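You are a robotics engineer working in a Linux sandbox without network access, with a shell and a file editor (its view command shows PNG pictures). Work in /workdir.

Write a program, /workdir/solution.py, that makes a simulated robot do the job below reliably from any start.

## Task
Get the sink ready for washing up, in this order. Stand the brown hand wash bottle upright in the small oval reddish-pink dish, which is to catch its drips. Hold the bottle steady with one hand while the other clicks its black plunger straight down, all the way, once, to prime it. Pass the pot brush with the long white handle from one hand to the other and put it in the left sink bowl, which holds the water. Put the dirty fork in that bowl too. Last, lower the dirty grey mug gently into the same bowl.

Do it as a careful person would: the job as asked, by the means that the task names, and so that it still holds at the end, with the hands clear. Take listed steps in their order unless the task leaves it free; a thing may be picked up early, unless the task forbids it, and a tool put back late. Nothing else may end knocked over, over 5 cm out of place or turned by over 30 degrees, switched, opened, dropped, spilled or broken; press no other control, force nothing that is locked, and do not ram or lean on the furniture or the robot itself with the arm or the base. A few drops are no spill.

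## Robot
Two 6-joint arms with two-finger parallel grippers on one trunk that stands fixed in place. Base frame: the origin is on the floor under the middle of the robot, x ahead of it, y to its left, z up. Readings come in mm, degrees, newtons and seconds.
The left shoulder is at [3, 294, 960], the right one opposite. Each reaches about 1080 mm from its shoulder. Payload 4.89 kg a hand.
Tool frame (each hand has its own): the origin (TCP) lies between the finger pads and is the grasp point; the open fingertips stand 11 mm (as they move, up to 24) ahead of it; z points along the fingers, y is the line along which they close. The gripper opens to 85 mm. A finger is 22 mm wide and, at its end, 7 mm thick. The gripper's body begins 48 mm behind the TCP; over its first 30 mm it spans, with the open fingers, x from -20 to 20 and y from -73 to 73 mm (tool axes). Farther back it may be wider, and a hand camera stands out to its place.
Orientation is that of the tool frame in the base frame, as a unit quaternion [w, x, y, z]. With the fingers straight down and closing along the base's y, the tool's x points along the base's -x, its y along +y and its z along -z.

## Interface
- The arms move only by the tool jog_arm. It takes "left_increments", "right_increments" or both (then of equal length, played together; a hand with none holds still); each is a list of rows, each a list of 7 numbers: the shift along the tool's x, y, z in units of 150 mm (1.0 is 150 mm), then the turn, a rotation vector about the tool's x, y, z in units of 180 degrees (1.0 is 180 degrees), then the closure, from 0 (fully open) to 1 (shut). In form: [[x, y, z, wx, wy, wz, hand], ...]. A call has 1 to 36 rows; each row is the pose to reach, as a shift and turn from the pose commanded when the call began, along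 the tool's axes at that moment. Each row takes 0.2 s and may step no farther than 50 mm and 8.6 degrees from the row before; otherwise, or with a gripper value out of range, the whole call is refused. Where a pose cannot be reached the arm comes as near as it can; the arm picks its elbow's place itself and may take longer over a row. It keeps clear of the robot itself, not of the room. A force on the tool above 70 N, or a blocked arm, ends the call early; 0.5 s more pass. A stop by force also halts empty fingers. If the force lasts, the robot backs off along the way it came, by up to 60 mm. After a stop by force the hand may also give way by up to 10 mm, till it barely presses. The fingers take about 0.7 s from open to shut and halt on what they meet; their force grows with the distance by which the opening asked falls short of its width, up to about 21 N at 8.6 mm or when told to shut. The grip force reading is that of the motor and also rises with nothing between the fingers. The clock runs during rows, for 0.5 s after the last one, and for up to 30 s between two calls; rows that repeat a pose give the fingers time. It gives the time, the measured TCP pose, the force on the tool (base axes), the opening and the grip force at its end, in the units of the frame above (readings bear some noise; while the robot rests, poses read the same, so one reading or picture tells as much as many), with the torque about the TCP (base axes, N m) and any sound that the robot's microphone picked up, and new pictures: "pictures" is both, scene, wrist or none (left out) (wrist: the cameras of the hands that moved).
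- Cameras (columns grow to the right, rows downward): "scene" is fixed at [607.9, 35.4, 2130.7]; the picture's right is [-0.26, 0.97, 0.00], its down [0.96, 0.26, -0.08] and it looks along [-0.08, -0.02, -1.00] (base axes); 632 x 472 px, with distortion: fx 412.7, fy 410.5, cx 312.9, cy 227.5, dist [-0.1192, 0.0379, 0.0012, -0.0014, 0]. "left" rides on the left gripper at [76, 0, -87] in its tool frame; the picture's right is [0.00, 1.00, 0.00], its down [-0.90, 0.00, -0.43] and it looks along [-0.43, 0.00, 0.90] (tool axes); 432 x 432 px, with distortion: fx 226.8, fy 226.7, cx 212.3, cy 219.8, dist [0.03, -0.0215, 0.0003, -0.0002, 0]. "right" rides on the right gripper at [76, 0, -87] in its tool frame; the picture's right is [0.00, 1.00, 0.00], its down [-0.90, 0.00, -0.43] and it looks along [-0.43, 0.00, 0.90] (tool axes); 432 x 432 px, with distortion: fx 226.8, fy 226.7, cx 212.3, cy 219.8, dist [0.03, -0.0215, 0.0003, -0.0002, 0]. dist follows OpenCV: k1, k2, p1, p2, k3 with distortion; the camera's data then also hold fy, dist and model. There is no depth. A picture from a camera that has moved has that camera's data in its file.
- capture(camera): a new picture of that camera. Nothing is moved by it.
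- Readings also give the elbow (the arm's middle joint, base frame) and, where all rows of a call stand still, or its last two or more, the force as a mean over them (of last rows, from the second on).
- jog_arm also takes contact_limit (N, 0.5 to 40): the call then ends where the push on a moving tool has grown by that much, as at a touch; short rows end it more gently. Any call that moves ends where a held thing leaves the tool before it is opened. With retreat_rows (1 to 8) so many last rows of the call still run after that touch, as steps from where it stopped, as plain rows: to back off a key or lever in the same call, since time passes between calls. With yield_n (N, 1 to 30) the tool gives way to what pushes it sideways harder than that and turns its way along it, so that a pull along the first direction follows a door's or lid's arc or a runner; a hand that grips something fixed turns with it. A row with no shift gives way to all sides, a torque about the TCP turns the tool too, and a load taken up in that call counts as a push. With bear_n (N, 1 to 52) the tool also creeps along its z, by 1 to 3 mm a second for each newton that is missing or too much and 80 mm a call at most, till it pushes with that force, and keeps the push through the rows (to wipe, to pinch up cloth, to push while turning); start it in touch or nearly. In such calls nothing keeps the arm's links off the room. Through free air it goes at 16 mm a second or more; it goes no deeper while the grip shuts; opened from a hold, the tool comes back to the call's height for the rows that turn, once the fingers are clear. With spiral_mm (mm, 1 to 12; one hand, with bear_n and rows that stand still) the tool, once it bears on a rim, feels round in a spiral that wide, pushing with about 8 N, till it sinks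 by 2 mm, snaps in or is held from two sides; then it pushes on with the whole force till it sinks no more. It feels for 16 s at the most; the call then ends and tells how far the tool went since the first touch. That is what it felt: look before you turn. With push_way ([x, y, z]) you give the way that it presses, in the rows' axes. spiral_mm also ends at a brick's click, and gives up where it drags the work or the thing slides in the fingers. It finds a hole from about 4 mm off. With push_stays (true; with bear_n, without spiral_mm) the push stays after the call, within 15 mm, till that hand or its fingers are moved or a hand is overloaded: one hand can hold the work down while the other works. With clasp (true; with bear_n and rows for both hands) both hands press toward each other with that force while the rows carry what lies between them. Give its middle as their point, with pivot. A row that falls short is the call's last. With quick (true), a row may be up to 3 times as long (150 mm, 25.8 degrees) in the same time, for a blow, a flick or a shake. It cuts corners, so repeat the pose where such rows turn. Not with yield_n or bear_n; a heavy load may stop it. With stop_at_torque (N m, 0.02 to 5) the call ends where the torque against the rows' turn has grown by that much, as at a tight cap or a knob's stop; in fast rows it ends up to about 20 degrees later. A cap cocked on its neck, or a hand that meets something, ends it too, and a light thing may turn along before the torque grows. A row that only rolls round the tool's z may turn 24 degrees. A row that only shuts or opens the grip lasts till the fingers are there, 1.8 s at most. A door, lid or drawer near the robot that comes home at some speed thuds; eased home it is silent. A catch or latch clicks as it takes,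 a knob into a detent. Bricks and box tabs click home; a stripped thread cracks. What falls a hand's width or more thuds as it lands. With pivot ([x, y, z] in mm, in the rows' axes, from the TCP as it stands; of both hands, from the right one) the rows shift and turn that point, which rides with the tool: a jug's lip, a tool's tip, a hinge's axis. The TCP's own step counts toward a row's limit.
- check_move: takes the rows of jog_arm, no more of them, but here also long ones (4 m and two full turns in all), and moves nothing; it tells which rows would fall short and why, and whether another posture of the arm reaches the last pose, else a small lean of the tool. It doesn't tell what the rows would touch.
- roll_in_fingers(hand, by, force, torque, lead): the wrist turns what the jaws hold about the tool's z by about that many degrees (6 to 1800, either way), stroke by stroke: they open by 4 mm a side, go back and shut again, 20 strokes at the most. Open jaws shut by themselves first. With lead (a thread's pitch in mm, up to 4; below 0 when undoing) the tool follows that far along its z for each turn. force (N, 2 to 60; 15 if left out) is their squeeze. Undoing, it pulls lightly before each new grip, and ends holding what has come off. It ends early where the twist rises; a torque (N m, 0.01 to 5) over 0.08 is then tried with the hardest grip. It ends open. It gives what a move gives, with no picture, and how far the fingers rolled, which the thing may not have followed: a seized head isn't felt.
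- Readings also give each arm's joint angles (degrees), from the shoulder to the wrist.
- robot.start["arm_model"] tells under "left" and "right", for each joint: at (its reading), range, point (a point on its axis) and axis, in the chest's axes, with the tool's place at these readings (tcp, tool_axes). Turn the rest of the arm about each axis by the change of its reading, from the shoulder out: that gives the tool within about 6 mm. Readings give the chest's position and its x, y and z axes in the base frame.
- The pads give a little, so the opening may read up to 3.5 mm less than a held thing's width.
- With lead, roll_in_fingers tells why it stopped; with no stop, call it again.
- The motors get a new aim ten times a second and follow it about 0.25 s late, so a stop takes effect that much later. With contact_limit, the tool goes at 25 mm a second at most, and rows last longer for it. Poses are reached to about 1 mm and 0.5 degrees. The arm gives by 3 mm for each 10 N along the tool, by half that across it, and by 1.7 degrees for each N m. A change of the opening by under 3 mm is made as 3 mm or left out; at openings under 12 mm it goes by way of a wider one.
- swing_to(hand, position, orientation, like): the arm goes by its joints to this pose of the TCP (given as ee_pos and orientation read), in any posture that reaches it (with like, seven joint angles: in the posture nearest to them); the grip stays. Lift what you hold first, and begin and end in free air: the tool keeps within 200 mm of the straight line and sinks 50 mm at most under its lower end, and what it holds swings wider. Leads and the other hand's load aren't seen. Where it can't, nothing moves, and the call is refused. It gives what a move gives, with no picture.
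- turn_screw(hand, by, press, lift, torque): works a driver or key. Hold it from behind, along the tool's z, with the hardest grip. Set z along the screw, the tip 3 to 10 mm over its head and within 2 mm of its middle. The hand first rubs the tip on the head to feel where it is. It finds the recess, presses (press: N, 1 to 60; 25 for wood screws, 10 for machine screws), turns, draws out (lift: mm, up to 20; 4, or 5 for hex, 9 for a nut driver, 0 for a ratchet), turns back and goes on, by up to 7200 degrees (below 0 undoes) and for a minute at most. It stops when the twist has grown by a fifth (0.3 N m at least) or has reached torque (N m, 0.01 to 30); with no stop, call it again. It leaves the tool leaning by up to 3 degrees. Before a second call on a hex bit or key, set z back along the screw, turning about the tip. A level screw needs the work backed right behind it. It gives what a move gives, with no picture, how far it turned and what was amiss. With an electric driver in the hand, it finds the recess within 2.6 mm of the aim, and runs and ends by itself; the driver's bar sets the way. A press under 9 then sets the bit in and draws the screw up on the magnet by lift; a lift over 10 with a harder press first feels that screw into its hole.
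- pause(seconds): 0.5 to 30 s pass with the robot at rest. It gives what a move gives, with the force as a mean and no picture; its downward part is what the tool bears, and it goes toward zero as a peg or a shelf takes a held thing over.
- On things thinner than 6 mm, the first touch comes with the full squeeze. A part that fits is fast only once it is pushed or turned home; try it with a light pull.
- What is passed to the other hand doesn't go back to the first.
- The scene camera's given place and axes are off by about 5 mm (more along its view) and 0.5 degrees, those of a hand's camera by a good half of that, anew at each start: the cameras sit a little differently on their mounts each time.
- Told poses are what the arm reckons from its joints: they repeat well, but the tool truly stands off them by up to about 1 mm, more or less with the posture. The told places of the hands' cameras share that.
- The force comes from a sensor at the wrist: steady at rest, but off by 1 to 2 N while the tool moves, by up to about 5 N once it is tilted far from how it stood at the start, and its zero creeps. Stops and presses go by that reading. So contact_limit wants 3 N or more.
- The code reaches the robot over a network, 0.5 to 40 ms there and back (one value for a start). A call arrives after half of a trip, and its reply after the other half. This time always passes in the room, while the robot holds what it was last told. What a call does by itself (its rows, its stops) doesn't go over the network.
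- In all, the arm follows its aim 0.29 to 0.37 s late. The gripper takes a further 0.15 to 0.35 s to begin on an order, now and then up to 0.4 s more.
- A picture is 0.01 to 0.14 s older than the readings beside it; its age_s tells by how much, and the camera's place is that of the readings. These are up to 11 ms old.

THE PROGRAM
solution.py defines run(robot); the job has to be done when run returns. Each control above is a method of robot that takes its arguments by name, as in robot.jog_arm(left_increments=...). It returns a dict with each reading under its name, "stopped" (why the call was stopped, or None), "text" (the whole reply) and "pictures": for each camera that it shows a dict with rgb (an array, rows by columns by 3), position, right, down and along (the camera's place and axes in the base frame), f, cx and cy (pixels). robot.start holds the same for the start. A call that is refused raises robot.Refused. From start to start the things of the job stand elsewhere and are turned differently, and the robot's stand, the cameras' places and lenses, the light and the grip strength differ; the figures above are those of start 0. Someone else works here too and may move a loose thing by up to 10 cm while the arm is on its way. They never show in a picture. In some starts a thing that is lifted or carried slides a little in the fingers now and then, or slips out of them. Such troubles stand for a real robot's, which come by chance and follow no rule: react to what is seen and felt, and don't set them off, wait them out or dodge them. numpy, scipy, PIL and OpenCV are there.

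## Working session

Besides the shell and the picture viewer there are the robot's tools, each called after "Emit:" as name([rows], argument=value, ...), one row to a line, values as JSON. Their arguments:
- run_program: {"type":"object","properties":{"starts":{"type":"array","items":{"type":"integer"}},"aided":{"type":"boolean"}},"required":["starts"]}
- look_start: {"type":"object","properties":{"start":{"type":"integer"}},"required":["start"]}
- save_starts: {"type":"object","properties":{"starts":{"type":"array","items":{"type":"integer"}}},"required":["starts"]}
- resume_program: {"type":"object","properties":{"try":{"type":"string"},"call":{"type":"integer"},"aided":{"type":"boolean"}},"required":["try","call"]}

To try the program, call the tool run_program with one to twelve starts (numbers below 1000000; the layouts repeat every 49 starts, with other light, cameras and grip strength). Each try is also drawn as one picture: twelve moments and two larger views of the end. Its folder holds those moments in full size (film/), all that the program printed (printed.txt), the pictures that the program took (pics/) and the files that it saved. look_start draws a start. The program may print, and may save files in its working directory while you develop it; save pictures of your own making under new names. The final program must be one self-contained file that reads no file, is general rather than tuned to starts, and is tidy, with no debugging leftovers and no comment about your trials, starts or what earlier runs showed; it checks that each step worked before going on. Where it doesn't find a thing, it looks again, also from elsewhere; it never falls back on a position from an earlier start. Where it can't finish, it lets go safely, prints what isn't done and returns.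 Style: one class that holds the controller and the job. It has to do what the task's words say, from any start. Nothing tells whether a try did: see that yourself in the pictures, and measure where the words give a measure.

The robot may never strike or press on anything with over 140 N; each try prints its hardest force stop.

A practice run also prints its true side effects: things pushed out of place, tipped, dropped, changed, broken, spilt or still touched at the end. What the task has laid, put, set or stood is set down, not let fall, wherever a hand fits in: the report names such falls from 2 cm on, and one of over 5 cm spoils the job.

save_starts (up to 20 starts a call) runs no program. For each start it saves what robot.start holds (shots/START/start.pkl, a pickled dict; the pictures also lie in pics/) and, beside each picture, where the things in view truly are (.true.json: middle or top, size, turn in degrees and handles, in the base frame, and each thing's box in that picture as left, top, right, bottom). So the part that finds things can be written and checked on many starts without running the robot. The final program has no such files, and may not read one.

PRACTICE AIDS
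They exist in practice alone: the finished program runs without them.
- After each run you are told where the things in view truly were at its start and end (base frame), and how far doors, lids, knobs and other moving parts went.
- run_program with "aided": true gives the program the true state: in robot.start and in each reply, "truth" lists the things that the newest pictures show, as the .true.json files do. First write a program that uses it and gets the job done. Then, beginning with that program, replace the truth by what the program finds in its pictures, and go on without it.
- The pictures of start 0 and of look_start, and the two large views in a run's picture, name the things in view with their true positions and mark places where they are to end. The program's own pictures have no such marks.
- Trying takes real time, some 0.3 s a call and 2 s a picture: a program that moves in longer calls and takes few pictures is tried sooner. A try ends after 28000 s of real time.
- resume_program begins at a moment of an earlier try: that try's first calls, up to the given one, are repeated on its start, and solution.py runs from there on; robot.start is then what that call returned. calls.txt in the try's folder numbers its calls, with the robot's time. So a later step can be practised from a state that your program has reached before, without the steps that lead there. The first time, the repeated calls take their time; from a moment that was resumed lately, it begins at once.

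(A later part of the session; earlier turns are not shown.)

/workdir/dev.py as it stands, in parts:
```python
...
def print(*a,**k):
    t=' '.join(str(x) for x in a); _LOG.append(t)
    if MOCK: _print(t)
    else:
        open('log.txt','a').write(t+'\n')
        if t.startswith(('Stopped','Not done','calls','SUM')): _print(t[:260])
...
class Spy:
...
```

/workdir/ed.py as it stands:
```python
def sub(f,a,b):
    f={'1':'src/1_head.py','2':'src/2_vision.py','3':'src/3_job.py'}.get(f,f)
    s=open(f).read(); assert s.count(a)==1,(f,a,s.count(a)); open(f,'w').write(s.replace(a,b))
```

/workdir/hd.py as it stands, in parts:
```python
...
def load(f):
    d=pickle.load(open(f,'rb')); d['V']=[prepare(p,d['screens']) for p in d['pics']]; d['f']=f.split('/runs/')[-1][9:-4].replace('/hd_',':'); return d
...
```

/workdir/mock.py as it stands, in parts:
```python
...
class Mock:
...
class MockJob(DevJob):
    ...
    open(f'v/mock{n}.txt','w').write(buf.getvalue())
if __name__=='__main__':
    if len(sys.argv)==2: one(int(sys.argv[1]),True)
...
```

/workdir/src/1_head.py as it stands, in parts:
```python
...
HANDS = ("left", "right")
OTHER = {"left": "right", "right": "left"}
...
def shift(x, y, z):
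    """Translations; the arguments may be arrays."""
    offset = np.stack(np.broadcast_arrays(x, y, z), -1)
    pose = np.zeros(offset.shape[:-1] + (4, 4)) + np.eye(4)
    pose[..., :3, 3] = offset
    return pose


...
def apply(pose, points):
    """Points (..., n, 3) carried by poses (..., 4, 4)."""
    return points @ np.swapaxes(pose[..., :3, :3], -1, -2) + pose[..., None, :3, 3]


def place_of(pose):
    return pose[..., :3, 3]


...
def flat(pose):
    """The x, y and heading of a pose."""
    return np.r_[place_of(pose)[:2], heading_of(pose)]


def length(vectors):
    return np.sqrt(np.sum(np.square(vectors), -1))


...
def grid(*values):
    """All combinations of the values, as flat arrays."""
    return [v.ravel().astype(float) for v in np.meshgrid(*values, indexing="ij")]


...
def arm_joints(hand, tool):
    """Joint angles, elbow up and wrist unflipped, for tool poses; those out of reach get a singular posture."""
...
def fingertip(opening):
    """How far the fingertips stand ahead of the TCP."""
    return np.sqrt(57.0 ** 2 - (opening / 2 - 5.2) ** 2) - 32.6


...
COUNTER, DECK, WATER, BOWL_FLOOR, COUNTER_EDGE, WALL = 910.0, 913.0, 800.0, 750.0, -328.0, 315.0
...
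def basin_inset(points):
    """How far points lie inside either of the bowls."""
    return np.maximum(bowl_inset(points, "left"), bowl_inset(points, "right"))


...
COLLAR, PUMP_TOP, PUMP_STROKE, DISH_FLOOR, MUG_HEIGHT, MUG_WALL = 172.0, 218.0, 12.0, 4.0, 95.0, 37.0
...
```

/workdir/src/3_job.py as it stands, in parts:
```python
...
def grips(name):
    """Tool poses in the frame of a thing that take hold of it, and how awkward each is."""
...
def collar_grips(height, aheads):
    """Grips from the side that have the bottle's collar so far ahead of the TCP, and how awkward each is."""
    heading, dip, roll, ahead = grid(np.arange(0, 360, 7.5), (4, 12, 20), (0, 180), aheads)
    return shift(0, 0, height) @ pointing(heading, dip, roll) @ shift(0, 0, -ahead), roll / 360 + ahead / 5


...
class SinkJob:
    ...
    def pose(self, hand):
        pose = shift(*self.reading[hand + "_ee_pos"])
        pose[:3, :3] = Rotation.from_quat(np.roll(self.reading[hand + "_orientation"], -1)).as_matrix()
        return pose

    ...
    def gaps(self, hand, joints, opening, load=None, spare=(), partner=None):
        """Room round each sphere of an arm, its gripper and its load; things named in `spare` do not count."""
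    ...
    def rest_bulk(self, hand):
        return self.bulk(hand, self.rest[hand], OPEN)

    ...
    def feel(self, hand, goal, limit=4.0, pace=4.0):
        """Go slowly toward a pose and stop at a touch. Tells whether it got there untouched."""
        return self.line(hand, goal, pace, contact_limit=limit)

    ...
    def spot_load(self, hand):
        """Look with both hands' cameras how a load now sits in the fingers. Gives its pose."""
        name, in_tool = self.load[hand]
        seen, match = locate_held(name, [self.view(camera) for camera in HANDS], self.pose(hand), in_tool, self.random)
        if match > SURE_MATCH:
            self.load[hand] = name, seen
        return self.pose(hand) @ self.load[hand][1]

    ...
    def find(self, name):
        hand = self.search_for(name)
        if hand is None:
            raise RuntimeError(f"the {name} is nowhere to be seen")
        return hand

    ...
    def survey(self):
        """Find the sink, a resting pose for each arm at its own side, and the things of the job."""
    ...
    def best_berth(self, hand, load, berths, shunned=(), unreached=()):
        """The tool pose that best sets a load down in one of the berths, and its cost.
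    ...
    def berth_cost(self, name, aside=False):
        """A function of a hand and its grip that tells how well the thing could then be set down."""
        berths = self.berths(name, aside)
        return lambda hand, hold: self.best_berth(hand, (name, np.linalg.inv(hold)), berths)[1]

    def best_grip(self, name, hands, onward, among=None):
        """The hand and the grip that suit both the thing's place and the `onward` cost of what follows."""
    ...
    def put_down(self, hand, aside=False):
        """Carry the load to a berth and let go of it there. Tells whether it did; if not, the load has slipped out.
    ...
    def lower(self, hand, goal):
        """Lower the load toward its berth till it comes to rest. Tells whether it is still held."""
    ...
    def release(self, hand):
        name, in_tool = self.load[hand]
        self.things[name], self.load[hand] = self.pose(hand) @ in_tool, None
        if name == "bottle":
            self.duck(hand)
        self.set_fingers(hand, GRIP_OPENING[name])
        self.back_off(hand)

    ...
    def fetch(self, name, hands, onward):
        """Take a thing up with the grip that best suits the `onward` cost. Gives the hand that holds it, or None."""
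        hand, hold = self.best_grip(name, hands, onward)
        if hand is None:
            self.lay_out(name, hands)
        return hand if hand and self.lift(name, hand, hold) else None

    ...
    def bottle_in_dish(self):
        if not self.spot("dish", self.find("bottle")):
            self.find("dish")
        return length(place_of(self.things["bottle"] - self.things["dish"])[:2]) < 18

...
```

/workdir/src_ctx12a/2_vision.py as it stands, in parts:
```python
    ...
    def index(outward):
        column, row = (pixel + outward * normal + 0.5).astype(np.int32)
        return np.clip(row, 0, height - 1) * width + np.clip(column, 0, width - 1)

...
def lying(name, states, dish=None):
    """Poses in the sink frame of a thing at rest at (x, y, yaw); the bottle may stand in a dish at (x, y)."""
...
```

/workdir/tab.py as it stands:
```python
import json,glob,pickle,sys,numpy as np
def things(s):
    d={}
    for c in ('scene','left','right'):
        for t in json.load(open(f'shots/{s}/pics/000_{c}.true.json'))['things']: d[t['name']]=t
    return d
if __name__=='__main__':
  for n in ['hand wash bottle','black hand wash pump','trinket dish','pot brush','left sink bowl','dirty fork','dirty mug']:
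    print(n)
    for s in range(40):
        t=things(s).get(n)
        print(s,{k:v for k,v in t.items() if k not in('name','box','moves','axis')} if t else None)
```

View /workdir/v/m.png

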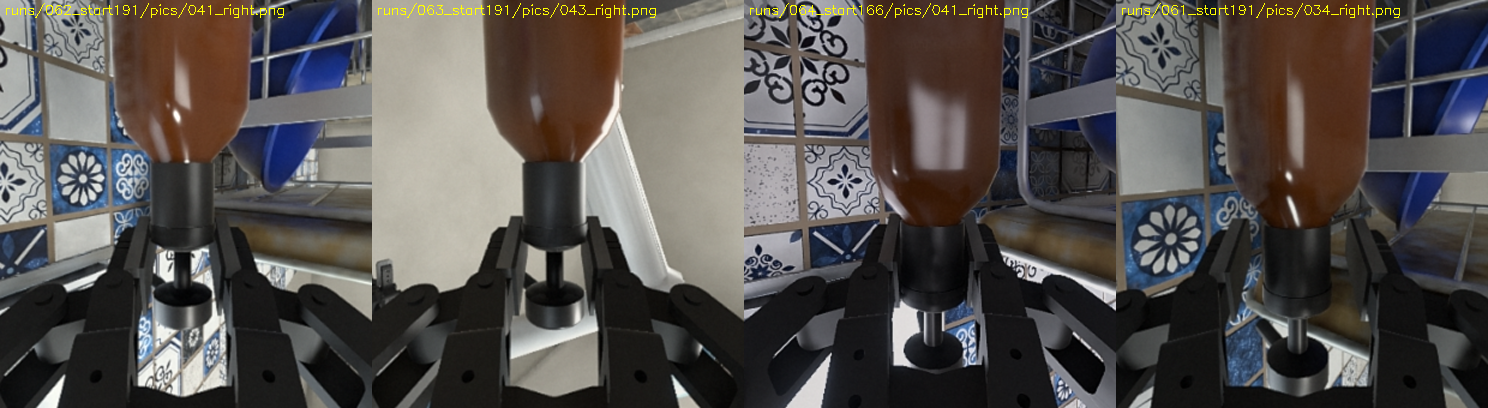

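Emit:
resume_program(try="061_start191", call=31, aided=true)

```text
start 191: the program ran to its end; ended at 83 s after 3 calls; force stops 0; side effects: amber soap is still touched; amber pump is still touched; picture: runs/065_start191/film.png
truly, at the start (base frame, mm): hand wash bottle middle [919.0, 101.0, 1007.0], turned 109.0 degrees; trinket dish middle [423.0, 188.0, 919.0], turned 1.0 degrees; black hand wash pump middle [921.0, 102.0, 1122.0], slid to -0.0 (shut 0.0, open 12.0); pot brush middle [689.0, -572.0, 770.0], turned 12.0 degrees; left sink bowl top [688.0, -95.0, 751.0], turned -90.0 degrees; dirty fork middle [408.0, -278.0, 921.0], turned 96.0 degrees; dirty mug middle [577.0, 588.0, 957.0], turned -81.0 degrees
truly, at the end (base frame, mm): hand wash bottle middle [707.0, -97.0, 1264.0], turned 152.0 degrees; trinket dish middle [423.0, 188.0, 919.0], turned 1.0 degrees; black hand wash pump middle [697.0, -57.0, 1371.0], slid to -0.0 (shut 0.0, open 12.0); pot brush middle [689.0, -572.0, 770.0], turned 12.0 degrees; dirty fork middle [408.0, -278.0, 921.0], turned 96.0 degrees; dirty mug middle [577.0, 588.0, 957.0], turned -81.0 degrees; tap spout middle [846.0, -348.0, 1314.0], turned to 0.0 degrees (shut 0.0, open -75.0); grey hand soap pump middle [951.0, -20.0, 1078.0], slid to -0.0 (shut 0.0, open 12.0); silicone scrubber middle [1031.0, 40.0, 1163.0], turned -90.0 degrees; dish cloth middle [1035.0, 25.0, 1154.0], its own corners [[982.0, 109.0, 1150.0], [989.0, -60.0, 1151.0], [995.0, -62.0, 1157.0], [985.0, 106.0, 1157.0]], 53% lying open
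truly, parts that move: black hand wash pump slides from 0 (shut) to 12 (open) mm: -0 at the start, -0 to -0 on the way, -0 at the end; grey hand soap pump slides from 0 (shut) to 12 (open) mm: -0 at the start, -0 to -0 on the way, -0 at the end; tap spout turns from 0 (shut) to -75 (open) degrees: 0 at the start, 0 to 0 on the way, 0 at the end
82.4 {'ee_pos': [697.0, -63.4, 1364.6], 'contact_force': [-1.2, 1.4, -1.3], 'moment': [-0.18, -0.09, -0.11], 'width': 24.5, 'grip_force': 39.0} None []
   z [-0.11  0.71 -0.69] x [ 0.15 -0.68 -0.72] heading 98.0
    {'hand wash bottle': {'centre': [707.0, -97.0, 1264.0], 'size': [49.0, 41.0, 187.0], 'yaw': 152.0, 'tilt': 20, 'foot_top_z': [1165.0, 1363.0]}, 'black hand wash pump': {'centre': [697.0, -57.0, 1371.0], 'axis': [0.1, -0.33, -0.94]}}
```

```bash
cd /workdir && ls runs/ | grep 166; cat runs/05[56]_start166/printed.txt | cut -c1-420; sed -n 26,36p runs/063_start191/calls.txt; ls -la runs/061_start191/
```

```text
054_start166
055_start166
056_start166
064_start166
77.3 {'ee_pos': [384.1, 297.8, 1195.9], 'contact_force': [3.3, 0.9, 0.1], 'moment': [-0.03, 0.13, 0.32], 'width': 0.0, 'grip_force': 20.5} stopped in row 24 (right hand): the held thing left the tool; the commanded pose is now the measured one ['heard: thud', 'stopped in row 24 (right hand): the held thing left the tool; the commanded pose is now the measured one']
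   z [ 0.38  0.86 -0.34] x [-0.15 -0.31 -0.94]
    {'hand wash bottle': {'centre': [326.0, 285.0, 987.0], 'tilt': 49, 'yaw': 154.0, 'axis': None}, 'black hand wash pump': {'centre': [249.0, 324.0, 1063.0], 'tilt': None, 'yaw': None, 'axis': [0.68, -0.32, -0.66]}}
80.0 {'ee_pos': [384.3, 297.9, 1195.8], 'contact_force': [3.8, 1.0, -0.3], 'moment': [0.01, 0.13, 0.35], 'width': 0.0, 'grip_force': 20.7} None []
   z [ 0.38  0.86 -0.34] x [-0.15 -0.31 -0.94]
    {'hand wash bottle': {'centre': [326.0, 285.0, 987.0], 'tilt': 49, 'yaw': 155.0, 'axis': None}, 'black hand wash pump': {'centre': [249.0, 324.0, 1063.0], 'tilt': None, 'yaw': None, 'axis': [0.68, -0.32, -0.66]}}
82.6 {'ee_pos': [384.3, 297.9, 1195.8], 'contact_force': [3.8, 0.9, -0.2], 'moment': [0.01, 0.13, 0.36], 'width': 0.0, 'grip_force': 20.3} None []
   z [ 0.38  0.86 -0.34] x [-0.15 -0.31 -0.94]
70.0 {'ee_pos': [864.3, 111.1, 1114.8], 'contact_force': [4.2, 1.3, -2.4], 'moment': [0.01, 0.22, 0.08], 'width': 25.8, 'grip_force': 26.9} None []
   z [ 0.81  0.48 -0.34] x [-0.3  -0.17 -0.94]
    {'hand wash bottle': {'centre': [864.0, 110.0, 1038.0], 'tilt': 0, 'yaw': 110.0, 'axis': None}, 'black hand wash pump': {'centre': [867.0, 111.0, 1153.0], 'tilt': None, 'yaw': None, 'axis': [0.0, 0.0, -1.0]}}
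72.7 {'ee_pos': [864.3, 111.2, 1115.0], 'contact_force': [4.2, 1.4, -2.3], 'moment': [-0.01, 0.21, 0.07], 'width': 25.8, 'grip_force': 27.1} None []
   z [ 0.81  0.48 -0.34] x [-0.3  -0.17 -0.94]
    {'hand wash bottle': {'centre': [864.0, 110.0, 1038.0], 'tilt': 0, 'yaw': 110.0, 'axis': None}, 'black hand wash pump': {'centre': [867.0, 111.0, 1153.0], 'tilt': None, 'yaw': None, 'axis': [0.0, 0.0, -1.0]}}
75.3 {'ee_pos': [864.3, 111.2, 1115.0], 'contact_force': [4.4, 1.0, -2.5], 'moment': [0.03, 0.2, 0.12], 'width': 25.8, 'grip_force': 26.7} None []
   z [ 0.81  0.48 -0.34] x [-0.3  -0.17 -0.94]
26 63.7 s capture
27 65.8 s jog_arm
28 67.3 s jog_arm
29 69.1 s jog_arm
30 79.0 s jog_arm
31 79.1 s capture
32 79.1 s capture
33 79.1 s capture
total 1648
drwxr-xr-x   4 agent agent    4096 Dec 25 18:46 .
drwxr-xr-x 283 agent agent   12288 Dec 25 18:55 ..
-rw-r--r--   1 agent agent    2030 Jan  1  1970 calls.txt
drwxr-xr-x   2 agent agent    4096 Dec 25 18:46 film
-rw-r--r--   1 agent agent 1566462 Jan  1  1970 film.png
drwxr-xr-x   2 agent agent    4096 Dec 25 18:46 pics
-rw-r--r--   1 agent agent     282 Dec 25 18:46 printed.txt
-rw-r--r--   1 agent agent   82130 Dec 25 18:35 solution.py
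```

```bash
cd /workdir && cat > t18.py <<'E'
# for every try with a watcher picture: holder's camera right after the carry -> how far slid, nozzle angle
import sys,glob,json,os,re,numpy as np
for d in ['030_start111','030_start116','030_start120','038_start130','048_start159','054_start166','061_start191','057_start174']:
    calls=[l.split() for l in open('runs/'+d+'/calls.txt')]
    s=''.join('c' if c[-1]=='capture' else 'j' for c in calls)
    k=s.index('cjcjcjjjj',15)
    pics=sorted(f for f in os.listdir('runs/'+d+'/pics') if f.endswith('.json') and not f.startswith('000'))
    n=s[:k+5].count('c'); J=json.load(open('runs/'+d+'/pics/'+pics[n-1]))
    J=J.get('camera',J); al=J['along']
    print(d,'after lift = call',k+8,[c[1] for c in calls[k+4:k+11]],pics[n-1],'tool heading',round(np.degrees(np.arctan2(al[1],al[0]))))
E
python3 t18.py; python3 - <<'E'
from tab import things
for s in (111,116,120,130,159,166,191,174):
    t=things(s%49); print(s,'nozzle heading',(t['hand wash bottle']['yaw']-90+180)%360-180)
E
```

```text
030_start111 after lift = call 29 ['62.9', '65.0', '66.4', '68.3', '79.3', '83.2', '83.2'] 034_right.json tool heading 38
030_start116 after lift = call 29 ['64.8', '66.7', '68.2', '70.2', '78.2', '82.8', '82.8'] 034_right.json tool heading 57
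030_start120 after lift = call 29 ['64.2', '66.3', '67.8', '69.7', '79.5', '83.8', '88.4'] 034_right.json tool heading 31
038_start130 after lift = call 29 ['63.6', '65.6', '67.0', '68.8', '76.4', '80.9', '80.9'] 034_right.json tool heading 30
048_start159 after lift = call 35 ['78.7', '80.6', '82.0', '83.8', '95.0', '99.9', '99.9'] 042_right.json tool heading 46
054_start166 after lift = call 29 ['64.6', '66.6', '68.1', '70.0', '77.3'] 034_right.json tool heading 31
061_start191 after lift = call 29 ['63.7', '65.8', '67.3', '69.1', '75.4', '81.4', '85.0'] 034_right.json tool heading 56
057_start174 after lift = call 29 ['63.1', '65.0', '66.5', '68.4', '76.4', '80.5', '80.6'] 034_right.json tool heading 26
111 nozzle heading 73.0
116 nozzle heading 17.0
120 nozzle heading 71.0
130 nozzle heading -99.0
159 nozzle heading 162.0
166 nozzle heading 20.0
191 nozzle heading 19.0
174 nozzle heading -42.0
```

Emit:
resume_program(try="030_start111", call=29, aided=true)

```text
start 111: the program ran to its end; ended at 68 s after 3 calls; force stops 0; side effects: amber soap is still touched; picture: runs/066_start111/film.png
truly, at the start (base frame, mm): hand wash bottle middle [881.0, 92.0, 1007.0], turned 163.0 degrees; trinket dish middle [383.0, 202.0, 919.0], turned 76.0 degrees; black hand wash pump middle [882.0, 94.0, 1122.0], slid to -0.0 (shut 0.0, open 12.0); pot brush middle [639.0, -572.0, 770.0], turned 12.0 degrees; left sink bowl top [638.0, -95.0, 751.0], turned -90.0 degrees; dirty fork middle [360.0, -433.0, 922.0], turned -109.0 degrees; dirty mug middle [359.0, 431.0, 957.0], turned -112.0 degrees; cutlery holder middle [714.0, 205.0, 995.0], turned -90.0 degrees
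truly, at the end (base frame, mm): hand wash bottle middle [844.0, 63.0, 1029.0], turned 163.0 degrees; trinket dish middle [383.0, 202.0, 919.0], turned 76.0 degrees; black hand wash pump middle [845.0, 65.0, 1144.0], slid to -0.0 (shut 0.0, open 12.0); pot brush middle [639.0, -572.0, 770.0], turned 12.0 degrees; left sink bowl top [638.0, -95.0, 751.0], turned -90.0 degrees; dirty fork middle [360.0, -433.0, 922.0], turned -109.0 degrees; dirty mug middle [359.0, 431.0, 957.0], turned -112.0 degrees; grey hand soap pump middle [901.0, -20.0, 1078.0], slid to -0.0 (shut 0.0, open 12.0); silicone scrubber middle [981.0, 40.0, 1163.0], turned -90.0 degrees; dish cloth middle [985.0, 25.0, 1154.0], its own corners [[932.0, 109.0, 1150.0], [939.0, -60.0, 1151.0], [945.0, -62.0, 1157.0], [935.0, 106.0, 1157.0]], 53% lying open; hand soap bottle middle [903.0, -19.0, 984.0], turned -63.0 degrees; mixing bowl middle [861.0, 262.0, 1010.0], turned -89.0 degrees; cutlery holder middle [714.0, 205.0, 995.0], turned -90.0 degrees; baking pan middle [822.0, 295.0, 1120.0], turned -90.0 degrees; dish rack middle [705.0, 326.0, 1012.0], turned -90.0 degrees; cutting board middle [929.0, -276.0, 1046.0], turned -90.0 degrees
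truly, parts that move: black hand wash pump slides from 0 (shut) to 12 (open) mm: -0 at the start, -0 to -0 on the way, -0 at the end; pull-down spray head slides from 0 (shut) to 60 (open) mm: -0 at the start, -0 to -0 on the way, -0 at the end; utensil drawer slides from 0 (shut) to 400 (open) mm: 0 at the start, 0 to 0 on the way, 0 at the end; grey hand soap pump slides from 0 (shut) to 12 (open) mm: -0 at the start, -0 to -0 on the way, -0 at the end; tap spout turns from 0 (shut) to -75 (open) degrees: 0 at the start, 0 to 0 on the way, 0 at the end
68.3 {'ee_pos': [838.0, 60.5, 1118.0], 'contact_force': [0.2, 4.4, -1.9], 'moment': [-0.3, 0.17, -0.44], 'width': 26.5, 'grip_force': 22.3} None []
   z [ 0.74  0.58 -0.34] x [-0.27 -0.21 -0.94] heading 38.0
    {'hand wash bottle': {'centre': [844.0, 63.0, 1029.0], 'size': [49.0, 41.0, 187.0], 'yaw': 163.0, 'tilt': 0, 'foot_top_z': [936.0, 1123.0]}, 'black hand wash pump': {'centre': [845.0, 65.0, 1144.0], 'axis': [0.0, 0.0, -1.0]}}
```

Emit:
resume_program(try="030_start116", call=29, aided=true)

```text
start 116: the program ran to its end; ended at 70 s after 3 calls; force stops 0; side effects: amber soap is still touched; picture: runs/067_start116/film.png
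truly, at the start (base frame, mm): hand wash bottle middle [905.0, 56.0, 1007.0], turned 107.0 degrees; trinket dish middle [424.0, 227.0, 919.0], turned 28.0 degrees; black hand wash pump middle [907.0, 57.0, 1122.0], slid to -0.0 (shut 0.0, open 12.0); pot brush middle [689.0, -622.0, 770.0], turned 12.0 degrees; left sink bowl top [688.0, -145.0, 751.0], turned -90.0 degrees; dirty fork middle [398.0, -282.0, 921.0], turned -78.0 degrees; dirty mug middle [465.0, 468.0, 957.0], turned -77.0 degrees
truly, at the end (base frame, mm): hand wash bottle middle [884.0, 21.0, 1012.0], turned 102.0 degrees; trinket dish middle [424.0, 227.0, 919.0], turned 28.0 degrees; black hand wash pump middle [885.0, 19.0, 1127.0], slid to -0.0 (shut 0.0, open 12.0); pot brush middle [689.0, -622.0, 770.0], turned 12.0 degrees; left sink bowl top [688.0, -145.0, 751.0], turned -90.0 degrees; dirty fork middle [398.0, -282.0, 921.0], turned -78.0 degrees; dirty mug middle [465.0, 468.0, 957.0], turned -77.0 degrees; grey hand soap pump middle [951.0, -70.0, 1078.0], slid to -0.0 (shut 0.0, open 12.0); silicone scrubber middle [1031.0, -10.0, 1163.0], turned -90.0 degrees; dish cloth middle [1035.0, -25.0, 1154.0], its own corners [[982.0, 59.0, 1150.0], [989.0, -110.0, 1151.0], [995.0, -112.0, 1157.0], [985.0, 56.0, 1157.0]], 53% lying open; hand soap bottle middle [953.0, -69.0, 984.0], turned -63.0 degrees; cutlery holder middle [764.0, 155.0, 995.0], turned -90.0 degrees; mixing bowl middle [911.0, 212.0, 1010.0], turned -89.0 degrees; baking pan middle [872.0, 245.0, 1120.0], turned -90.0 degrees; dish rack middle [755.0, 276.0, 1012.0], turned -90.0 degrees; dish rack drip tray middle [755.0, 276.0, 918.0], turned -90.0 degrees
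truly, parts that move: black hand wash pump slides from 0 (shut) to 12 (open) mm: -0 at the start, -0 to -0 on the way, -0 at the end; utensil drawer slides from 0 (shut) to 400 (open) mm: 0 at the start, 0 to 0 on the way, 0 at the end; grey hand soap pump slides from 0 (shut) to 12 (open) mm: -0 at the start, -0 to -0 on the way, -0 at the end; pull-down spray head slides from 0 (shut) to 60 (open) mm: -0 at the start, -0 to -0 on the way, -0 at the end; tap spout turns from 0 (shut) to -75 (open) degrees: 0 at the start, 0 to 0 on the way, 0 at the end
70.2 {'ee_pos': [877.2, 9.8, 1117.6], 'contact_force': [0.2, -0.5, -1.1], 'moment': [-0.14, 0.16, 0.09], 'width': 26.0, 'grip_force': 37.7} None []
   z [ 0.52  0.78 -0.34] x [-0.19 -0.29 -0.94] heading 56.0
    {'hand wash bottle': {'centre': [884.0, 21.0, 1012.0], 'size': [49.0, 41.0, 187.0], 'yaw': 102.0, 'tilt': 2, 'foot_top_z': [918.0, 1107.0]}, 'black hand wash pump': {'centre': [885.0, 19.0, 1127.0], 'axis': [0.01, 0.03, -1.0]}}
```

Emit:
resume_program(try="030_start120", call=29, aided=true)

```text
start 120: the program ran to its end; ended at 70 s after 3 calls; force stops 0; side effects: amber pump is still touched; picture: runs/068_start120/film.png
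truly, at the start (base frame, mm): hand wash bottle middle [901.0, 83.0, 1007.0], turned 161.0 degrees; trinket dish middle [374.0, 193.0, 919.0], turned -58.0 degrees; black hand wash pump middle [902.0, 85.0, 1122.0], slid to -0.0 (shut 0.0, open 12.0); pot brush middle [639.0, -572.0, 770.0], turned 12.0 degrees; left sink bowl top [638.0, -95.0, 751.0], turned -90.0 degrees; dirty fork middle [345.0, -486.0, 921.0], turned -112.0 degrees; dirty mug middle [365.0, 597.0, 957.0], turned 10.0 degrees
truly, at the end (base frame, mm): hand wash bottle middle [872.0, 66.0, 1007.0], turned 167.0 degrees; trinket dish middle [374.0, 193.0, 919.0], turned -58.0 degrees; black hand wash pump middle [872.0, 68.0, 1122.0], slid to -0.0 (shut 0.0, open 12.0); pot brush middle [639.0, -572.0, 770.0], turned 12.0 degrees; left sink bowl top [638.0, -95.0, 751.0], turned -90.0 degrees; dirty fork middle [345.0, -486.0, 921.0], turned -112.0 degrees; dirty mug middle [365.0, 597.0, 957.0], turned 10.0 degrees; grey hand soap pump middle [901.0, -20.0, 1078.0], slid to -0.0 (shut 0.0, open 12.0); silicone scrubber middle [981.0, 40.0, 1163.0], turned -90.0 degrees; dish cloth middle [985.0, 25.0, 1154.0], its own corners [[932.0, 109.0, 1150.0], [939.0, -60.0, 1151.0], [945.0, -62.0, 1157.0], [935.0, 106.0, 1157.0]], 53% lying open; hand soap bottle middle [903.0, -19.0, 984.0], turned -63.0 degrees; mixing bowl middle [861.0, 262.0, 1010.0], turned -89.0 degrees; baking pan middle [822.0, 295.0, 1120.0], turned -90.0 degrees; cutlery holder middle [714.0, 205.0, 995.0], turned -90.0 degrees; dish rack middle [705.0, 326.0, 1012.0], turned -90.0 degrees; cutting board middle [929.0, -276.0, 1046.0], turned -90.0 degrees
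truly, parts that move: black hand wash pump slides from 0 (shut) to 12 (open) mm: -0 at the start, -0 to -0 on the way, -0 at the end; pull-down spray head slides from 0 (shut) to 60 (open) mm: -0 at the start, -0 to -0 on the way, -0 at the end; utensil drawer slides from 0 (shut) to 400 (open) mm: 0 at the start, 0 to 0 on the way, 0 at the end; grey hand soap pump slides from 0 (shut) to 12 (open) mm: -0 at the start, -0 to -0 on the way, -0 at the end; tap spout turns from 0 (shut) to -75 (open) degrees: 0 at the start, 0 to 0 on the way, 0 at the end
69.7 {'ee_pos': [856.2, 56.2, 1118.4], 'contact_force': [-0.2, -2.8, -3.5], 'moment': [0.5, -0.38, 0.36], 'width': 24.5, 'grip_force': 29.7} None []
   z [ 0.81  0.48 -0.34] x [-0.29 -0.18 -0.94] heading 31.0
    {'hand wash bottle': {'centre': [872.0, 66.0, 1007.0], 'size': [49.0, 41.0, 187.0], 'yaw': 167.0, 'tilt': 0, 'foot_top_z': [913.0, 1101.0]}, 'black hand wash pump': {'centre': [872.0, 68.0, 1122.0], 'axis': [0.0, 0.0, -1.0]}}
```

Emit:
resume_program(try="038_start130", call=29, aided=true)

```text
start 130: the program ran to its end; ended at 69 s after 3 calls; force stops 0; side effects: amber soap is still touched; picture: runs/069_start130/film.png
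truly, at the start (base frame, mm): hand wash bottle middle [865.0, 42.0, 1007.0], turned -9.0 degrees; trinket dish middle [355.0, 181.0, 919.0], turned 63.0 degrees; black hand wash pump middle [865.0, 39.0, 1122.0], slid to -0.0 (shut 0.0, open 12.0); pot brush middle [589.0, -622.0, 770.0], turned 12.0 degrees; left sink bowl top [588.0, -145.0, 751.0], turned -90.0 degrees; dirty fork middle [297.0, -326.0, 921.0], turned -77.0 degrees; dirty mug middle [308.0, 429.0, 957.0], turned -122.0 degrees; cutlery holder middle [664.0, 155.0, 995.0], turned -90.0 degrees
truly, at the end (base frame, mm): hand wash bottle middle [819.0, 6.0, 1013.0], turned -5.0 degrees; trinket dish middle [355.0, 181.0, 919.0], turned 63.0 degrees; black hand wash pump middle [820.0, 18.0, 1127.0], slid to -0.0 (shut 0.0, open 12.0); pot brush middle [589.0, -622.0, 770.0], turned 12.0 degrees; dirty fork middle [297.0, -326.0, 921.0], turned -77.0 degrees; dirty mug middle [308.0, 429.0, 957.0], turned -122.0 degrees; grey hand soap pump middle [851.0, -70.0, 1078.0], slid to -0.0 (shut 0.0, open 12.0); silicone scrubber middle [931.0, -10.0, 1163.0], turned -90.0 degrees; dish cloth middle [935.0, -25.0, 1154.0], its own corners [[882.0, 59.0, 1150.0], [889.0, -110.0, 1151.0], [895.0, -112.0, 1157.0], [885.0, 56.0, 1157.0]], 53% lying open; hand soap bottle middle [853.0, -69.0, 984.0], turned -63.0 degrees; mixing bowl middle [811.0, 212.0, 1010.0], turned -89.0 degrees; baking pan middle [772.0, 245.0, 1120.0], turned -90.0 degrees; cutlery holder middle [664.0, 155.0, 995.0], turned -90.0 degrees; dish rack middle [655.0, 276.0, 1012.0], turned -90.0 degrees; cutting board middle [879.0, -326.0, 1046.0], turned -90.0 degrees; dish rack drip tray middle [655.0, 276.0, 918.0], turned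 -90.0 degrees
truly, parts that move: black hand wash pump slides from 0 (shut) to 12 (open) mm: -0 at the start, -0 to -0 on the way, -0 at the end; pull-down spray head slides from 0 (shut) to 60 (open) mm: -0 at the start, -0 to -0 on the way, -0 at the end; tap spout turns from 0 (shut) to -75 (open) degrees: 0 at the start, 0 to 0 on the way, 0 at the end; utensil drawer slides from 0 (shut) to 400 (open) mm: 0 at the start, 0 to 0 on the way, 0 at the end; grey hand soap pump slides from 0 (shut) to 12 (open) mm: -0 at the start, -0 to -0 on the way, -0 at the end
68.8 {'ee_pos': [822.8, 18.9, 1108.2], 'contact_force': [-0.1, -1.1, -0.5], 'moment': [-0.06, 0.12, 0.09], 'width': 26.5, 'grip_force': 41.4} None []
   z [ 0.85  0.49 -0.21] x [-0.19 -0.11 -0.98] heading 30.0
    {'hand wash bottle': {'centre': [819.0, 6.0, 1013.0], 'size': [49.0, 41.0, 187.0], 'yaw': -5.0, 'tilt': 7, 'foot_top_z': [918.0, 1108.0]}, 'black hand wash pump': {'centre': [820.0, 18.0, 1127.0], 'axis': [-0.01, -0.12, -0.99]}}
```

```bash
cd /workdir; cat > t19.py <<'E'
import sys
exec(open('mock.py').read().split("if __name__")[0])
def overlap(holds):
    inv=np.linalg.inv(holds); 
    root=apply(inv,np.array([[0,0,171.]]))[:,0]; d=-inv[:,:3,1]   # nozzle dir in tool
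    side=np.maximum(np.abs(d[:,1]),1e-3); ahead=holds[:,:3,2].copy(); ahead[:,2]=0; ahead/=length(ahead)[:,None]; c=-ahead[:,1]
    return np.minimum(35,(fingertip(26)-root[:,2])/np.maximum(c,1e-3))-13/side
def f(n):
    m=Mock(n); j=MockJob(Spy(m)); m.job=j; out=f'{n:2d}'
    with contextlib.redirect_stdout(io.StringIO()):
        j.survey(); j.find('dish'); j.find('bottle')
        holds,awk=grips('bottle'); ov=overlap(holds); on=j.berth_cost('bottle')
        for w in (0,3,6):
            h,hold=j.best_grip('bottle',HANDS,on,(holds,awk+w*np.clip(1-ov/10,0,1)))
            T=j.things['bottle']@hold; P=j.rest_bulk(OTHER[h])
            g=lambda T,o: j.gaps(h,arm_joints(h,T),o,None,('bottle','dish'),P).min()
            out+=f' | {h[0]} ov {max(overlap(hold[None])[0],-9):3.0f} hd {np.degrees(np.arctan2(T[1,2],T[0,2])):4.0f} gap {min(g(T@shift(0,0,-b),44) for b in (0,20,42,85)):3.0f} raised {min(g(shift(0,0,z)@T,33) for z in (10,20,30,40)):3.0f} on {on(h,hold):4.1f}'
    _print(out,flush=True)
import multiprocessing as mp
with mp.Pool(2) as p: list(p.imap(f,range(49)))
E
time python3 t19.py | sort -n
```

```text
 0 | r ov  22 hd   45 gap  13 raised   7 on  2.9 | r ov  22 hd   45 gap  13 raised   7 on  2.9 | r ov  22 hd   45 gap  13 raised   7 on  2.9
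 1 | l ov  -9 hd   49 gap  -1 raised   3 on  1.9 | l ov  -9 hd   49 gap  -1 raised   3 on  1.9 | l ov  -9 hd   49 gap  -1 raised   3 on  1.9
 2 | r ov  -9 hd   54 gap  13 raised  -6 on  3.5 | r ov  -9 hd   54 gap  13 raised  -6 on  3.5 | r ov  -9 hd   54 gap  13 raised  -6 on  3.5
 3 | r ov  -9 hd   33 gap  15 raised   7 on  2.6 | r ov  -9 hd   33 gap  15 raised   7 on  2.6 | r ov  -9 hd   33 gap  15 raised   7 on  2.6
 4 | r ov  14 hd   57 gap  14 raised  -4 on  7.2 | r ov  14 hd   57 gap  14 raised  -4 on  7.2 | r ov  14 hd   57 gap  14 raised  -4 on  7.2
 5 | r ov  15 hd   41 gap  17 raised   3 on  2.4 | r ov  15 hd   41 gap  17 raised   3 on  2.4 | r ov  15 hd   41 gap  17 raised   3 on  2.4
 6 | r ov   1 hd   52 gap  14 raised  -4 on  5.0 | r ov   9 hd   59 gap  15 raised  -4 on  4.4 | r ov   9 hd   59 gap  15 raised  -4 on  4.4
 7 | r ov  22 hd   31 gap  13 raised   8 on  2.5 | r ov  22 hd   31 gap  13 raised   8 on  2.5 | r ov  22 hd   31 gap  13 raised   8 on  2.5
 8 | r ov  -9 hd   28 gap   4 raised   5 on  2.2 | r ov  -9 hd   28 gap   4 raised   5 on  2.2 | r ov  -9 hd   28 gap   4 raised   5 on  2.2
 9 | r ov  22 hd   29 gap   5 raised   6 on  5.9 | r ov  22 hd   29 gap   5 raised   6 on  5.9 | r ov  22 hd   29 gap   5 raised   6 on  5.9
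10 | r ov  20 hd   41 gap   5 raised  -3 on  2.0 | r ov  20 hd   41 gap   5 raised  -3 on  2.0 | r ov  20 hd   41 gap   5 raised  -3 on  2.0
11 | r ov  20 hd   48 gap  10 raised  -6 on  2.7 | r ov  20 hd   48 gap  10 raised  -6 on  2.7 | r ov  20 hd   48 gap  10 raised  -6 on  2.7
12 | r ov  20 hd   42 gap  14 raised  -0 on  4.1 | r ov  20 hd   42 gap  14 raised  -0 on  4.1 | r ov  20 hd   42 gap  14 raised  -0 on  4.1
13 | r ov   2 hd   43 gap  17 raised   2 on  4.6 | r ov   9 hd   35 gap  12 raised   2 on  4.5 | r ov   9 hd   35 gap  12 raised   2 on  4.5
14 | r ov  19 hd   56 gap   8 raised -11 on  3.2 | r ov  19 hd   56 gap   8 raised -11 on  3.2 | r ov  19 hd   56 gap   8 raised -11 on  3.2
15 | r ov  17 hd   43 gap  13 raised   3 on  3.3 | r ov  17 hd   43 gap  13 raised   3 on  3.3 | r ov  17 hd   43 gap  13 raised   3 on  3.3
16 | r ov  -9 hd   37 gap   1 raised  -6 on  2.6 | r ov  -9 hd   37 gap   1 raised  -6 on  2.6 | r ov  -9 hd   37 gap   1 raised  -6 on  2.6
17 | r ov  -9 hd   37 gap  17 raised   9 on  3.1 | r ov  -9 hd   37 gap  17 raised   9 on  3.1 | r ov  -9 hd   37 gap  17 raised   9 on  3.1
18 | r ov  15 hd   62 gap  11 raised  -8 on  5.2 | r ov  15 hd   62 gap  11 raised  -8 on  5.2 | r ov  15 hd   62 gap  11 raised  -8 on  5.2
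19 | r ov  -9 hd   35 gap  10 raised  10 on  2.7 | r ov  -9 hd   35 gap  10 raised  10 on  2.7 | r ov  -9 hd   35 gap  10 raised  10 on  2.7
20 | r ov  21 hd   47 gap  12 raised  -5 on  5.2 | r ov  21 hd   47 gap  12 raised  -5 on  5.2 | r ov  21 hd   47 gap  12 raised  -5 on  5.2
21 | r ov  19 hd   31 gap  11 raised  11 on  3.7 | r ov  19 hd   31 gap  11 raised  11 on  3.7 | r ov  19 hd   31 gap  11 raised  11 on  3.7
22 | r ov   9 hd   33 gap  13 raised  11 on  4.1 | r ov   9 hd   33 gap  13 raised  11 on  4.1 | r ov   9 hd   33 gap  13 raised  11 on  4.1
23 | r ov   9 hd   21 gap   7 raised  11 on  2.6 | r ov   9 hd   21 gap   7 raised  11 on  2.6 | r ov   9 hd   21 gap   7 raised  11 on  2.6
24 | r ov  17 hd   22 gap   8 raised  11 on  2.4 | r ov  17 hd   22 gap   8 raised  11 on  2.4 | r ov  17 hd   22 gap   8 raised  11 on  2.4
25 | r ov  20 hd   44 gap   6 raised -11 on  2.5 | r ov  20 hd   44 gap   6 raised -11 on  2.5 | r ov  20 hd   44 gap   6 raised -11 on  2.5
26 | r ov  19 hd   42 gap  13 raised  -2 on  2.3 | r ov  19 hd   42 gap  13 raised  -2 on  2.3 | r ov  19 hd   42 gap  13 raised  -2 on  2.3
27 | r ov  22 hd   33 gap  10 raised  15 on  3.3 | r ov  22 hd   33 gap  10 raised  15 on  3.3 | r ov  22 hd   33 gap  10 raised  15 on  3.3
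28 | r ov  17 hd   17 gap  11 raised  13 on  8.1 | r ov  17 hd   17 gap  11 raised  13 on  8.1 | r ov  17 hd   17 gap  11 raised  13 on  8.1
29 | r ov   9 hd   45 gap  18 raised   7 on  2.5 | r ov   9 hd   45 gap  18 raised   7 on  2.5 | r ov  14 hd   53 gap  13 raised   7 on  2.4
30 | r ov  17 hd   53 gap   8 raised -11 on  2.5 | r ov  17 hd   53 gap   8 raised -11 on  2.5 | r ov  17 hd   53 gap   8 raised -11 on  2.5
31 | r ov  -9 hd   24 gap  11 raised  19 on  4.4 | r ov  -9 hd   24 gap  11 raised  19 on  4.4 | r ov   9 hd   54 gap  -0 raised   9 on  2.8
32 | r ov  17 hd   36 gap   6 raised   4 on  3.3 | r ov  17 hd   36 gap   6 raised   4 on  3.3 | r ov  17 hd   36 gap   6 raised   4 on  3.3
33 | r ov  -9 hd   42 gap  16 raised   2 on  5.2 | r ov   9 hd   27 gap   9 raised   1 on  5.5 | r ov   9 hd   27 gap   9 raised   1 on  5.5
34 | r ov  20 hd   43 gap  12 raised   7 on  5.0 | r ov  20 hd   43 gap  12 raised   7 on  5.0 | r ov  20 hd   43 gap  12 raised   7 on  5.0
35 | r ov  21 hd   34 gap  10 raised   5 on  4.0 | r ov  21 hd   34 gap  10 raised   5 on  4.0 | r ov  21 hd   34 gap  10 raised   5 on  4.0
36 | r ov  -9 hd   28 gap   5 raised   6 on  3.0 | r ov  -9 hd   28 gap   5 raised   6 on  3.0 | r ov  -9 hd   28 gap   5 raised   6 on  3.0
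37 | r ov  -9 hd   37 gap  18 raised   8 on  4.0 | r ov   9 hd   52 gap  10 raised   8 on  5.1 | r ov   9 hd   52 gap  10 raised   8 on  5.1
38 | r ov  15 hd   28 gap  10 raised  13 on  3.9 | r ov  15 hd   28 gap  10 raised  13 on  3.9 | r ov  15 hd   28 gap  10 raised  13 on  3.9
39 | r ov  15 hd   53 gap  11 raised  -8 on  4.5 | r ov  15 hd   53 gap  11 raised  -8 on  4.5 | r ov  15 hd   53 gap  11 raised  -8 on  4.5
40 | r ov  -9 hd   42 gap  14 raised   6 on  2.3 | r ov  -9 hd   42 gap  14 raised   6 on  2.3 | r ov   9 hd   57 gap   6 raised   6 on  2.6
41 | r ov  -9 hd   40 gap   7 raised  -8 on  2.5 | r ov  -9 hd   40 gap   7 raised  -8 on  2.5 | r ov  -9 hd   40 gap   7 raised  -8 on  2.5
42 | r ov  22 hd   43 gap  10 raised  -5 on  2.6 | r ov  22 hd   43 gap  10 raised  -5 on  2.6 | r ov  22 hd   43 gap  10 raised  -5 on  2.6
43 | r ov  20 hd   53 gap  12 raised  -7 on  2.7 | r ov  20 hd   53 gap  12 raised  -7 on  2.7 | r ov  20 hd   53 gap  12 raised  -7 on  2.7
44 | r ov   9 hd   56 gap  13 raised  -7 on  3.7 | r ov   9 hd   56 gap  13 raised  -7 on  3.7 | r ov   9 hd   56 gap  13 raised  -7 on  3.7
45 | r ov   9 hd   35 gap   8 raised   3 on  2.6 | r ov   9 hd   35 gap   8 raised   3 on  2.6 | r ov   9 hd   35 gap   8 raised   3 on  2.6
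46 | r ov  -9 hd   -4 gap   2 raised   7 on  2.6 | r ov  -9 hd   -4 gap   2 raised   7 on  2.6 | r ov   9 hd  -34 gap  -2 raised   8 on  2.4
47 | r ov  22 hd   49 gap  12 raised  -6 on  2.3 | r ov  22 hd   49 gap  12 raised  -6 on  2.3 | r ov  22 hd   49 gap  12 raised  -6 on  2.3
48 | r ov  14 hd   33 gap  11 raised   3 on  5.5 | r ov  14 hd   33 gap  11 raised   3 on  5.5 | r ov  14 hd   33 gap  11 raised   3 on  5.5
real	0m26.209s
user	0m47.850s
sys	0m3.027s
```

```bash
cd /workdir && cp -r src src_ctx12b && cat scen7.py; cat > e18.py <<'E'
from ed import sub
sub('3','''        return collar_grips(COLLAR - 1, (0, 4, 8))
''','''        return carrying_grips()
''')
sub('3','''def steadying_grips():
''','''def carrying_grips():
    """Grips on the collar, best with a finger under the nozzle, which then catches the bottle if it slides."""
    holds, awkward = collar_grips(COLLAR - 1, (0, 4, 8))
    across, facing_nozzle, _ = holds[:, :3, 2].T
    return holds, awkward + np.interp(np.abs(across) + 0.1 * np.sign(facing_nozzle), (0.45, 0.65), (4, 0))


def steadying_grips():
''')
sub('3','''        hand = self.fetch("bottle", HANDS, self.berth_cost("bottle"))
        return hand and self.put_down(hand) and self.bottle_in_dish()
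''','''        hand = self.fetch("bottle", HANDS, self.berth_cost("bottle"))
        return hand and not self.stood_back(hand) and self.put_down(hand) and self.bottle_in_dish()

    def stood_back(self, hand):
        """If the lifted bottle is seen to have slid, stand it close by for a new grip. Tells whether it did."""
        tool, in_tool = self.pose(hand), self.load[hand][1]
        slid = place_of(tool @ in_tool - self.spot_load(hand))[2]
        bottle = shift(0, 0, -slid) @ tool @ in_tool
        self.load[hand] = "bottle", np.linalg.inv(tool) @ bottle
        if slid < 8 or self.failures > 3:
            return False
        steps = np.transpose(grid(np.arange(-70, 71, 10), np.arange(-70, 71, 10), 0))
        places = flat(np.linalg.inv(self.sink) @ bottle) + steps
        firm = (basin_inset(places) < -35) & (places[:, 0] > COUNTER_EDGE + 50)
        goal, _ = self.best_berth(hand, self.load[hand], (self.sink @ lying("bottle", places[firm]),
                                                          length(steps[firm]) / 20))
        if goal is None:
            return False
        print(f"The bottle has slid in the {hand} hand.")
        for above in (tool, goal):
            self.feel(hand, shift(0, 0, 10) @ above, limit=6)
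        if self.lower(hand, goal):
            self.release(hand)
        return True
''')
E
python3 e18.py && ./build.sh && awk 'length>120' solution.py; grep -n "def lying" -A10 src/2_vision.py | head -3; sed -i 's/for w in (0,3,6)/for w in (0,)/' t19.py; python3 t19.py | sort -n | paste - - | cut -c1-200
```

```text
# ======================= SCENARIO: stop after the pump =======================
class PumpJob(DevJob):
    def play(self,hand,poses,**o):
        if 'bear_n' not in o: return super().play(hand,poses,**o)
        H=OTHER[hand]; m0=np.array(self.reading[H+'_moment']); f0=self.force(H); touch=_sys._getframe(1).f_locals['touch']; idle=self.force(hand)
        ok=super().play(hand,poses,**o); rd=self.reading
        tr={}
        for c in HANDS: self.robot.capture(camera=c); tr.update(self.robot.fresh)
        b=tr['hand wash bottle']; p=tr['black hand wash pump']; T=self.pose(H); z=T[:3,2]
        B=true_pose('bottle',b); ahead=(np.array(b['centre'])-place_of(T))[:2]@z[:2]/length(z[:2])
        zc=place_of(T)[2]+ahead*z[2]/length(z[:2])-914
        phi=np.degrees(np.arccos(np.clip(B[:2,1]@z[:2]/length(z[:2]),-1,1))); E=self.pose(H)@self.load[H][1]
        print(f"SUM PRESS now {p['now']} depth {place_of(touch-self.pose(hand))[2]:.1f} push {(self.force(hand)-idle)[2]:.0f} pdip {np.degrees(np.arcsin(-touch[2,2])):.0f} off {length((self.pose(hand)@shift(0,0,22))[:2,3]-p['handles'][0][:2]):.1f} | holder {H} dip {np.degrees(np.arcsin(-z[2])):.0f} phi {phi:.0f} yawerr {wrap(heading_of(E)-b['yaw'],360):.0f} ahead {ahead:.1f} zc {zc:.1f} w {self.width(H)} dM {length(np.array(rd[H+'_moment'])-m0):.2f} F0 {f0} tilt {b['tilt']}")
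        return ok
    def move_brush(self): raise SystemExit
def run(robot):
    j=PumpJob(Spy(robot))
    try: j.run()
    except SystemExit: pass
1571 solution.py
287:def lying(name, states, dish=None):
288-    """Poses in the sink frame of a thing at rest at (x, y, yaw); the bottle may stand in a dish at (x, y)."""
289-    x, y, yaw = states.T
 0 | r ov  22 hd   45 gap  13 raised   7 on  2.9	 1 | l ov  -9 hd   49 gap  -1 raised   3 on  1.9
 2 | r ov  -9 hd   54 gap  13 raised  -6 on  3.5	 3 | r ov  -9 hd   33 gap  15 raised   7 on  2.6
 4 | r ov  14 hd   57 gap  14 raised  -4 on  7.2	 5 | r ov  19 hd   48 gap  15 raised   3 on  2.7
 6 | r ov   9 hd   59 gap  15 raised  -4 on  4.4	 7 | r ov  22 hd   31 gap  13 raised   8 on  2.5
 8 | r ov  -9 hd   28 gap   4 raised   5 on  2.2	 9 | r ov  22 hd   29 gap   5 raised   6 on  5.9
10 | r ov  20 hd   41 gap   5 raised  -3 on  2.0	11 | r ov  20 hd   48 gap  10 raised  -6 on  2.7
12 | r ov  20 hd   42 gap  14 raised  -0 on  4.1	13 | r ov  15 hd   28 gap  10 raised   2 on  5.2
14 | r ov  19 hd   56 gap   8 raised -11 on  3.2	15 | r ov  17 hd   43 gap  13 raised   3 on  3.3
16 | r ov  -9 hd   37 gap   1 raised  -6 on  2.6	17 | r ov  -9 hd   37 gap  17 raised   9 on  3.1
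18 | r ov  15 hd   62 gap  11 raised  -8 on  5.2	19 | r ov  -9 hd   35 gap  10 raised  10 on  2.7
20 | r ov  21 hd   47 gap  12 raised  -5 on  5.2	21 | r ov  19 hd   31 gap  11 raised  11 on  3.7
22 | r ov  15 hd   26 gap  16 raised   9 on  4.7	23 | r ov  14 hd   29 gap   2 raised  10 on  2.4
24 | r ov  17 hd   22 gap   8 raised  11 on  2.4	25 | r ov  20 hd   44 gap   6 raised -11 on  2.5
26 | r ov  19 hd   42 gap  13 raised  -2 on  2.3	27 | r ov  22 hd   33 gap  10 raised  15 on  3.3
28 | r ov  17 hd   17 gap  11 raised  13 on  8.1	29 | r ov  14 hd   53 gap  13 raised   7 on  2.4
30 | r ov  17 hd   53 gap   8 raised -11 on  2.5	31 | r ov  -9 hd   24 gap  11 raised  19 on  4.4
32 | r ov  17 hd   36 gap   6 raised   4 on  3.3	33 | r ov   9 hd   27 gap   9 raised   1 on  5.5
34 | r ov  20 hd   43 gap  12 raised   7 on  5.0	35 | r ov  21 hd   34 gap  10 raised   5 on  4.0
36 | r ov  -9 hd   28 gap   5 raised   6 on  3.0	37 | r ov  -9 hd   37 gap  18 raised   8 on  4.0
38 | r ov  19 hd   21 gap  10 raised  10 on  3.7	39 | r ov  19 hd   60 gap  13 raised  -7 on  4.6
40 | r ov  -9 hd   42 gap  14 raised   6 on  2.3	41 | r ov  -9 hd   40 gap   7 raised  -8 on  2.5
42 | r ov  22 hd   43 gap  10 raised  -5 on  2.6	43 | r ov  20 hd   53 gap  12 raised  -7 on  2.7
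44 | r ov   9 hd   56 gap  13 raised  -7 on  3.7	45 | r ov  14 hd   42 gap   7 raised   3 on  2.6
46 | r ov  -9 hd   -4 gap   2 raised   7 on  2.6	47 | r ov  22 hd   49 gap  12 raised  -6 on  2.3
48 | r ov  14 hd   33 gap  11 raised   3 on  5.5	
```

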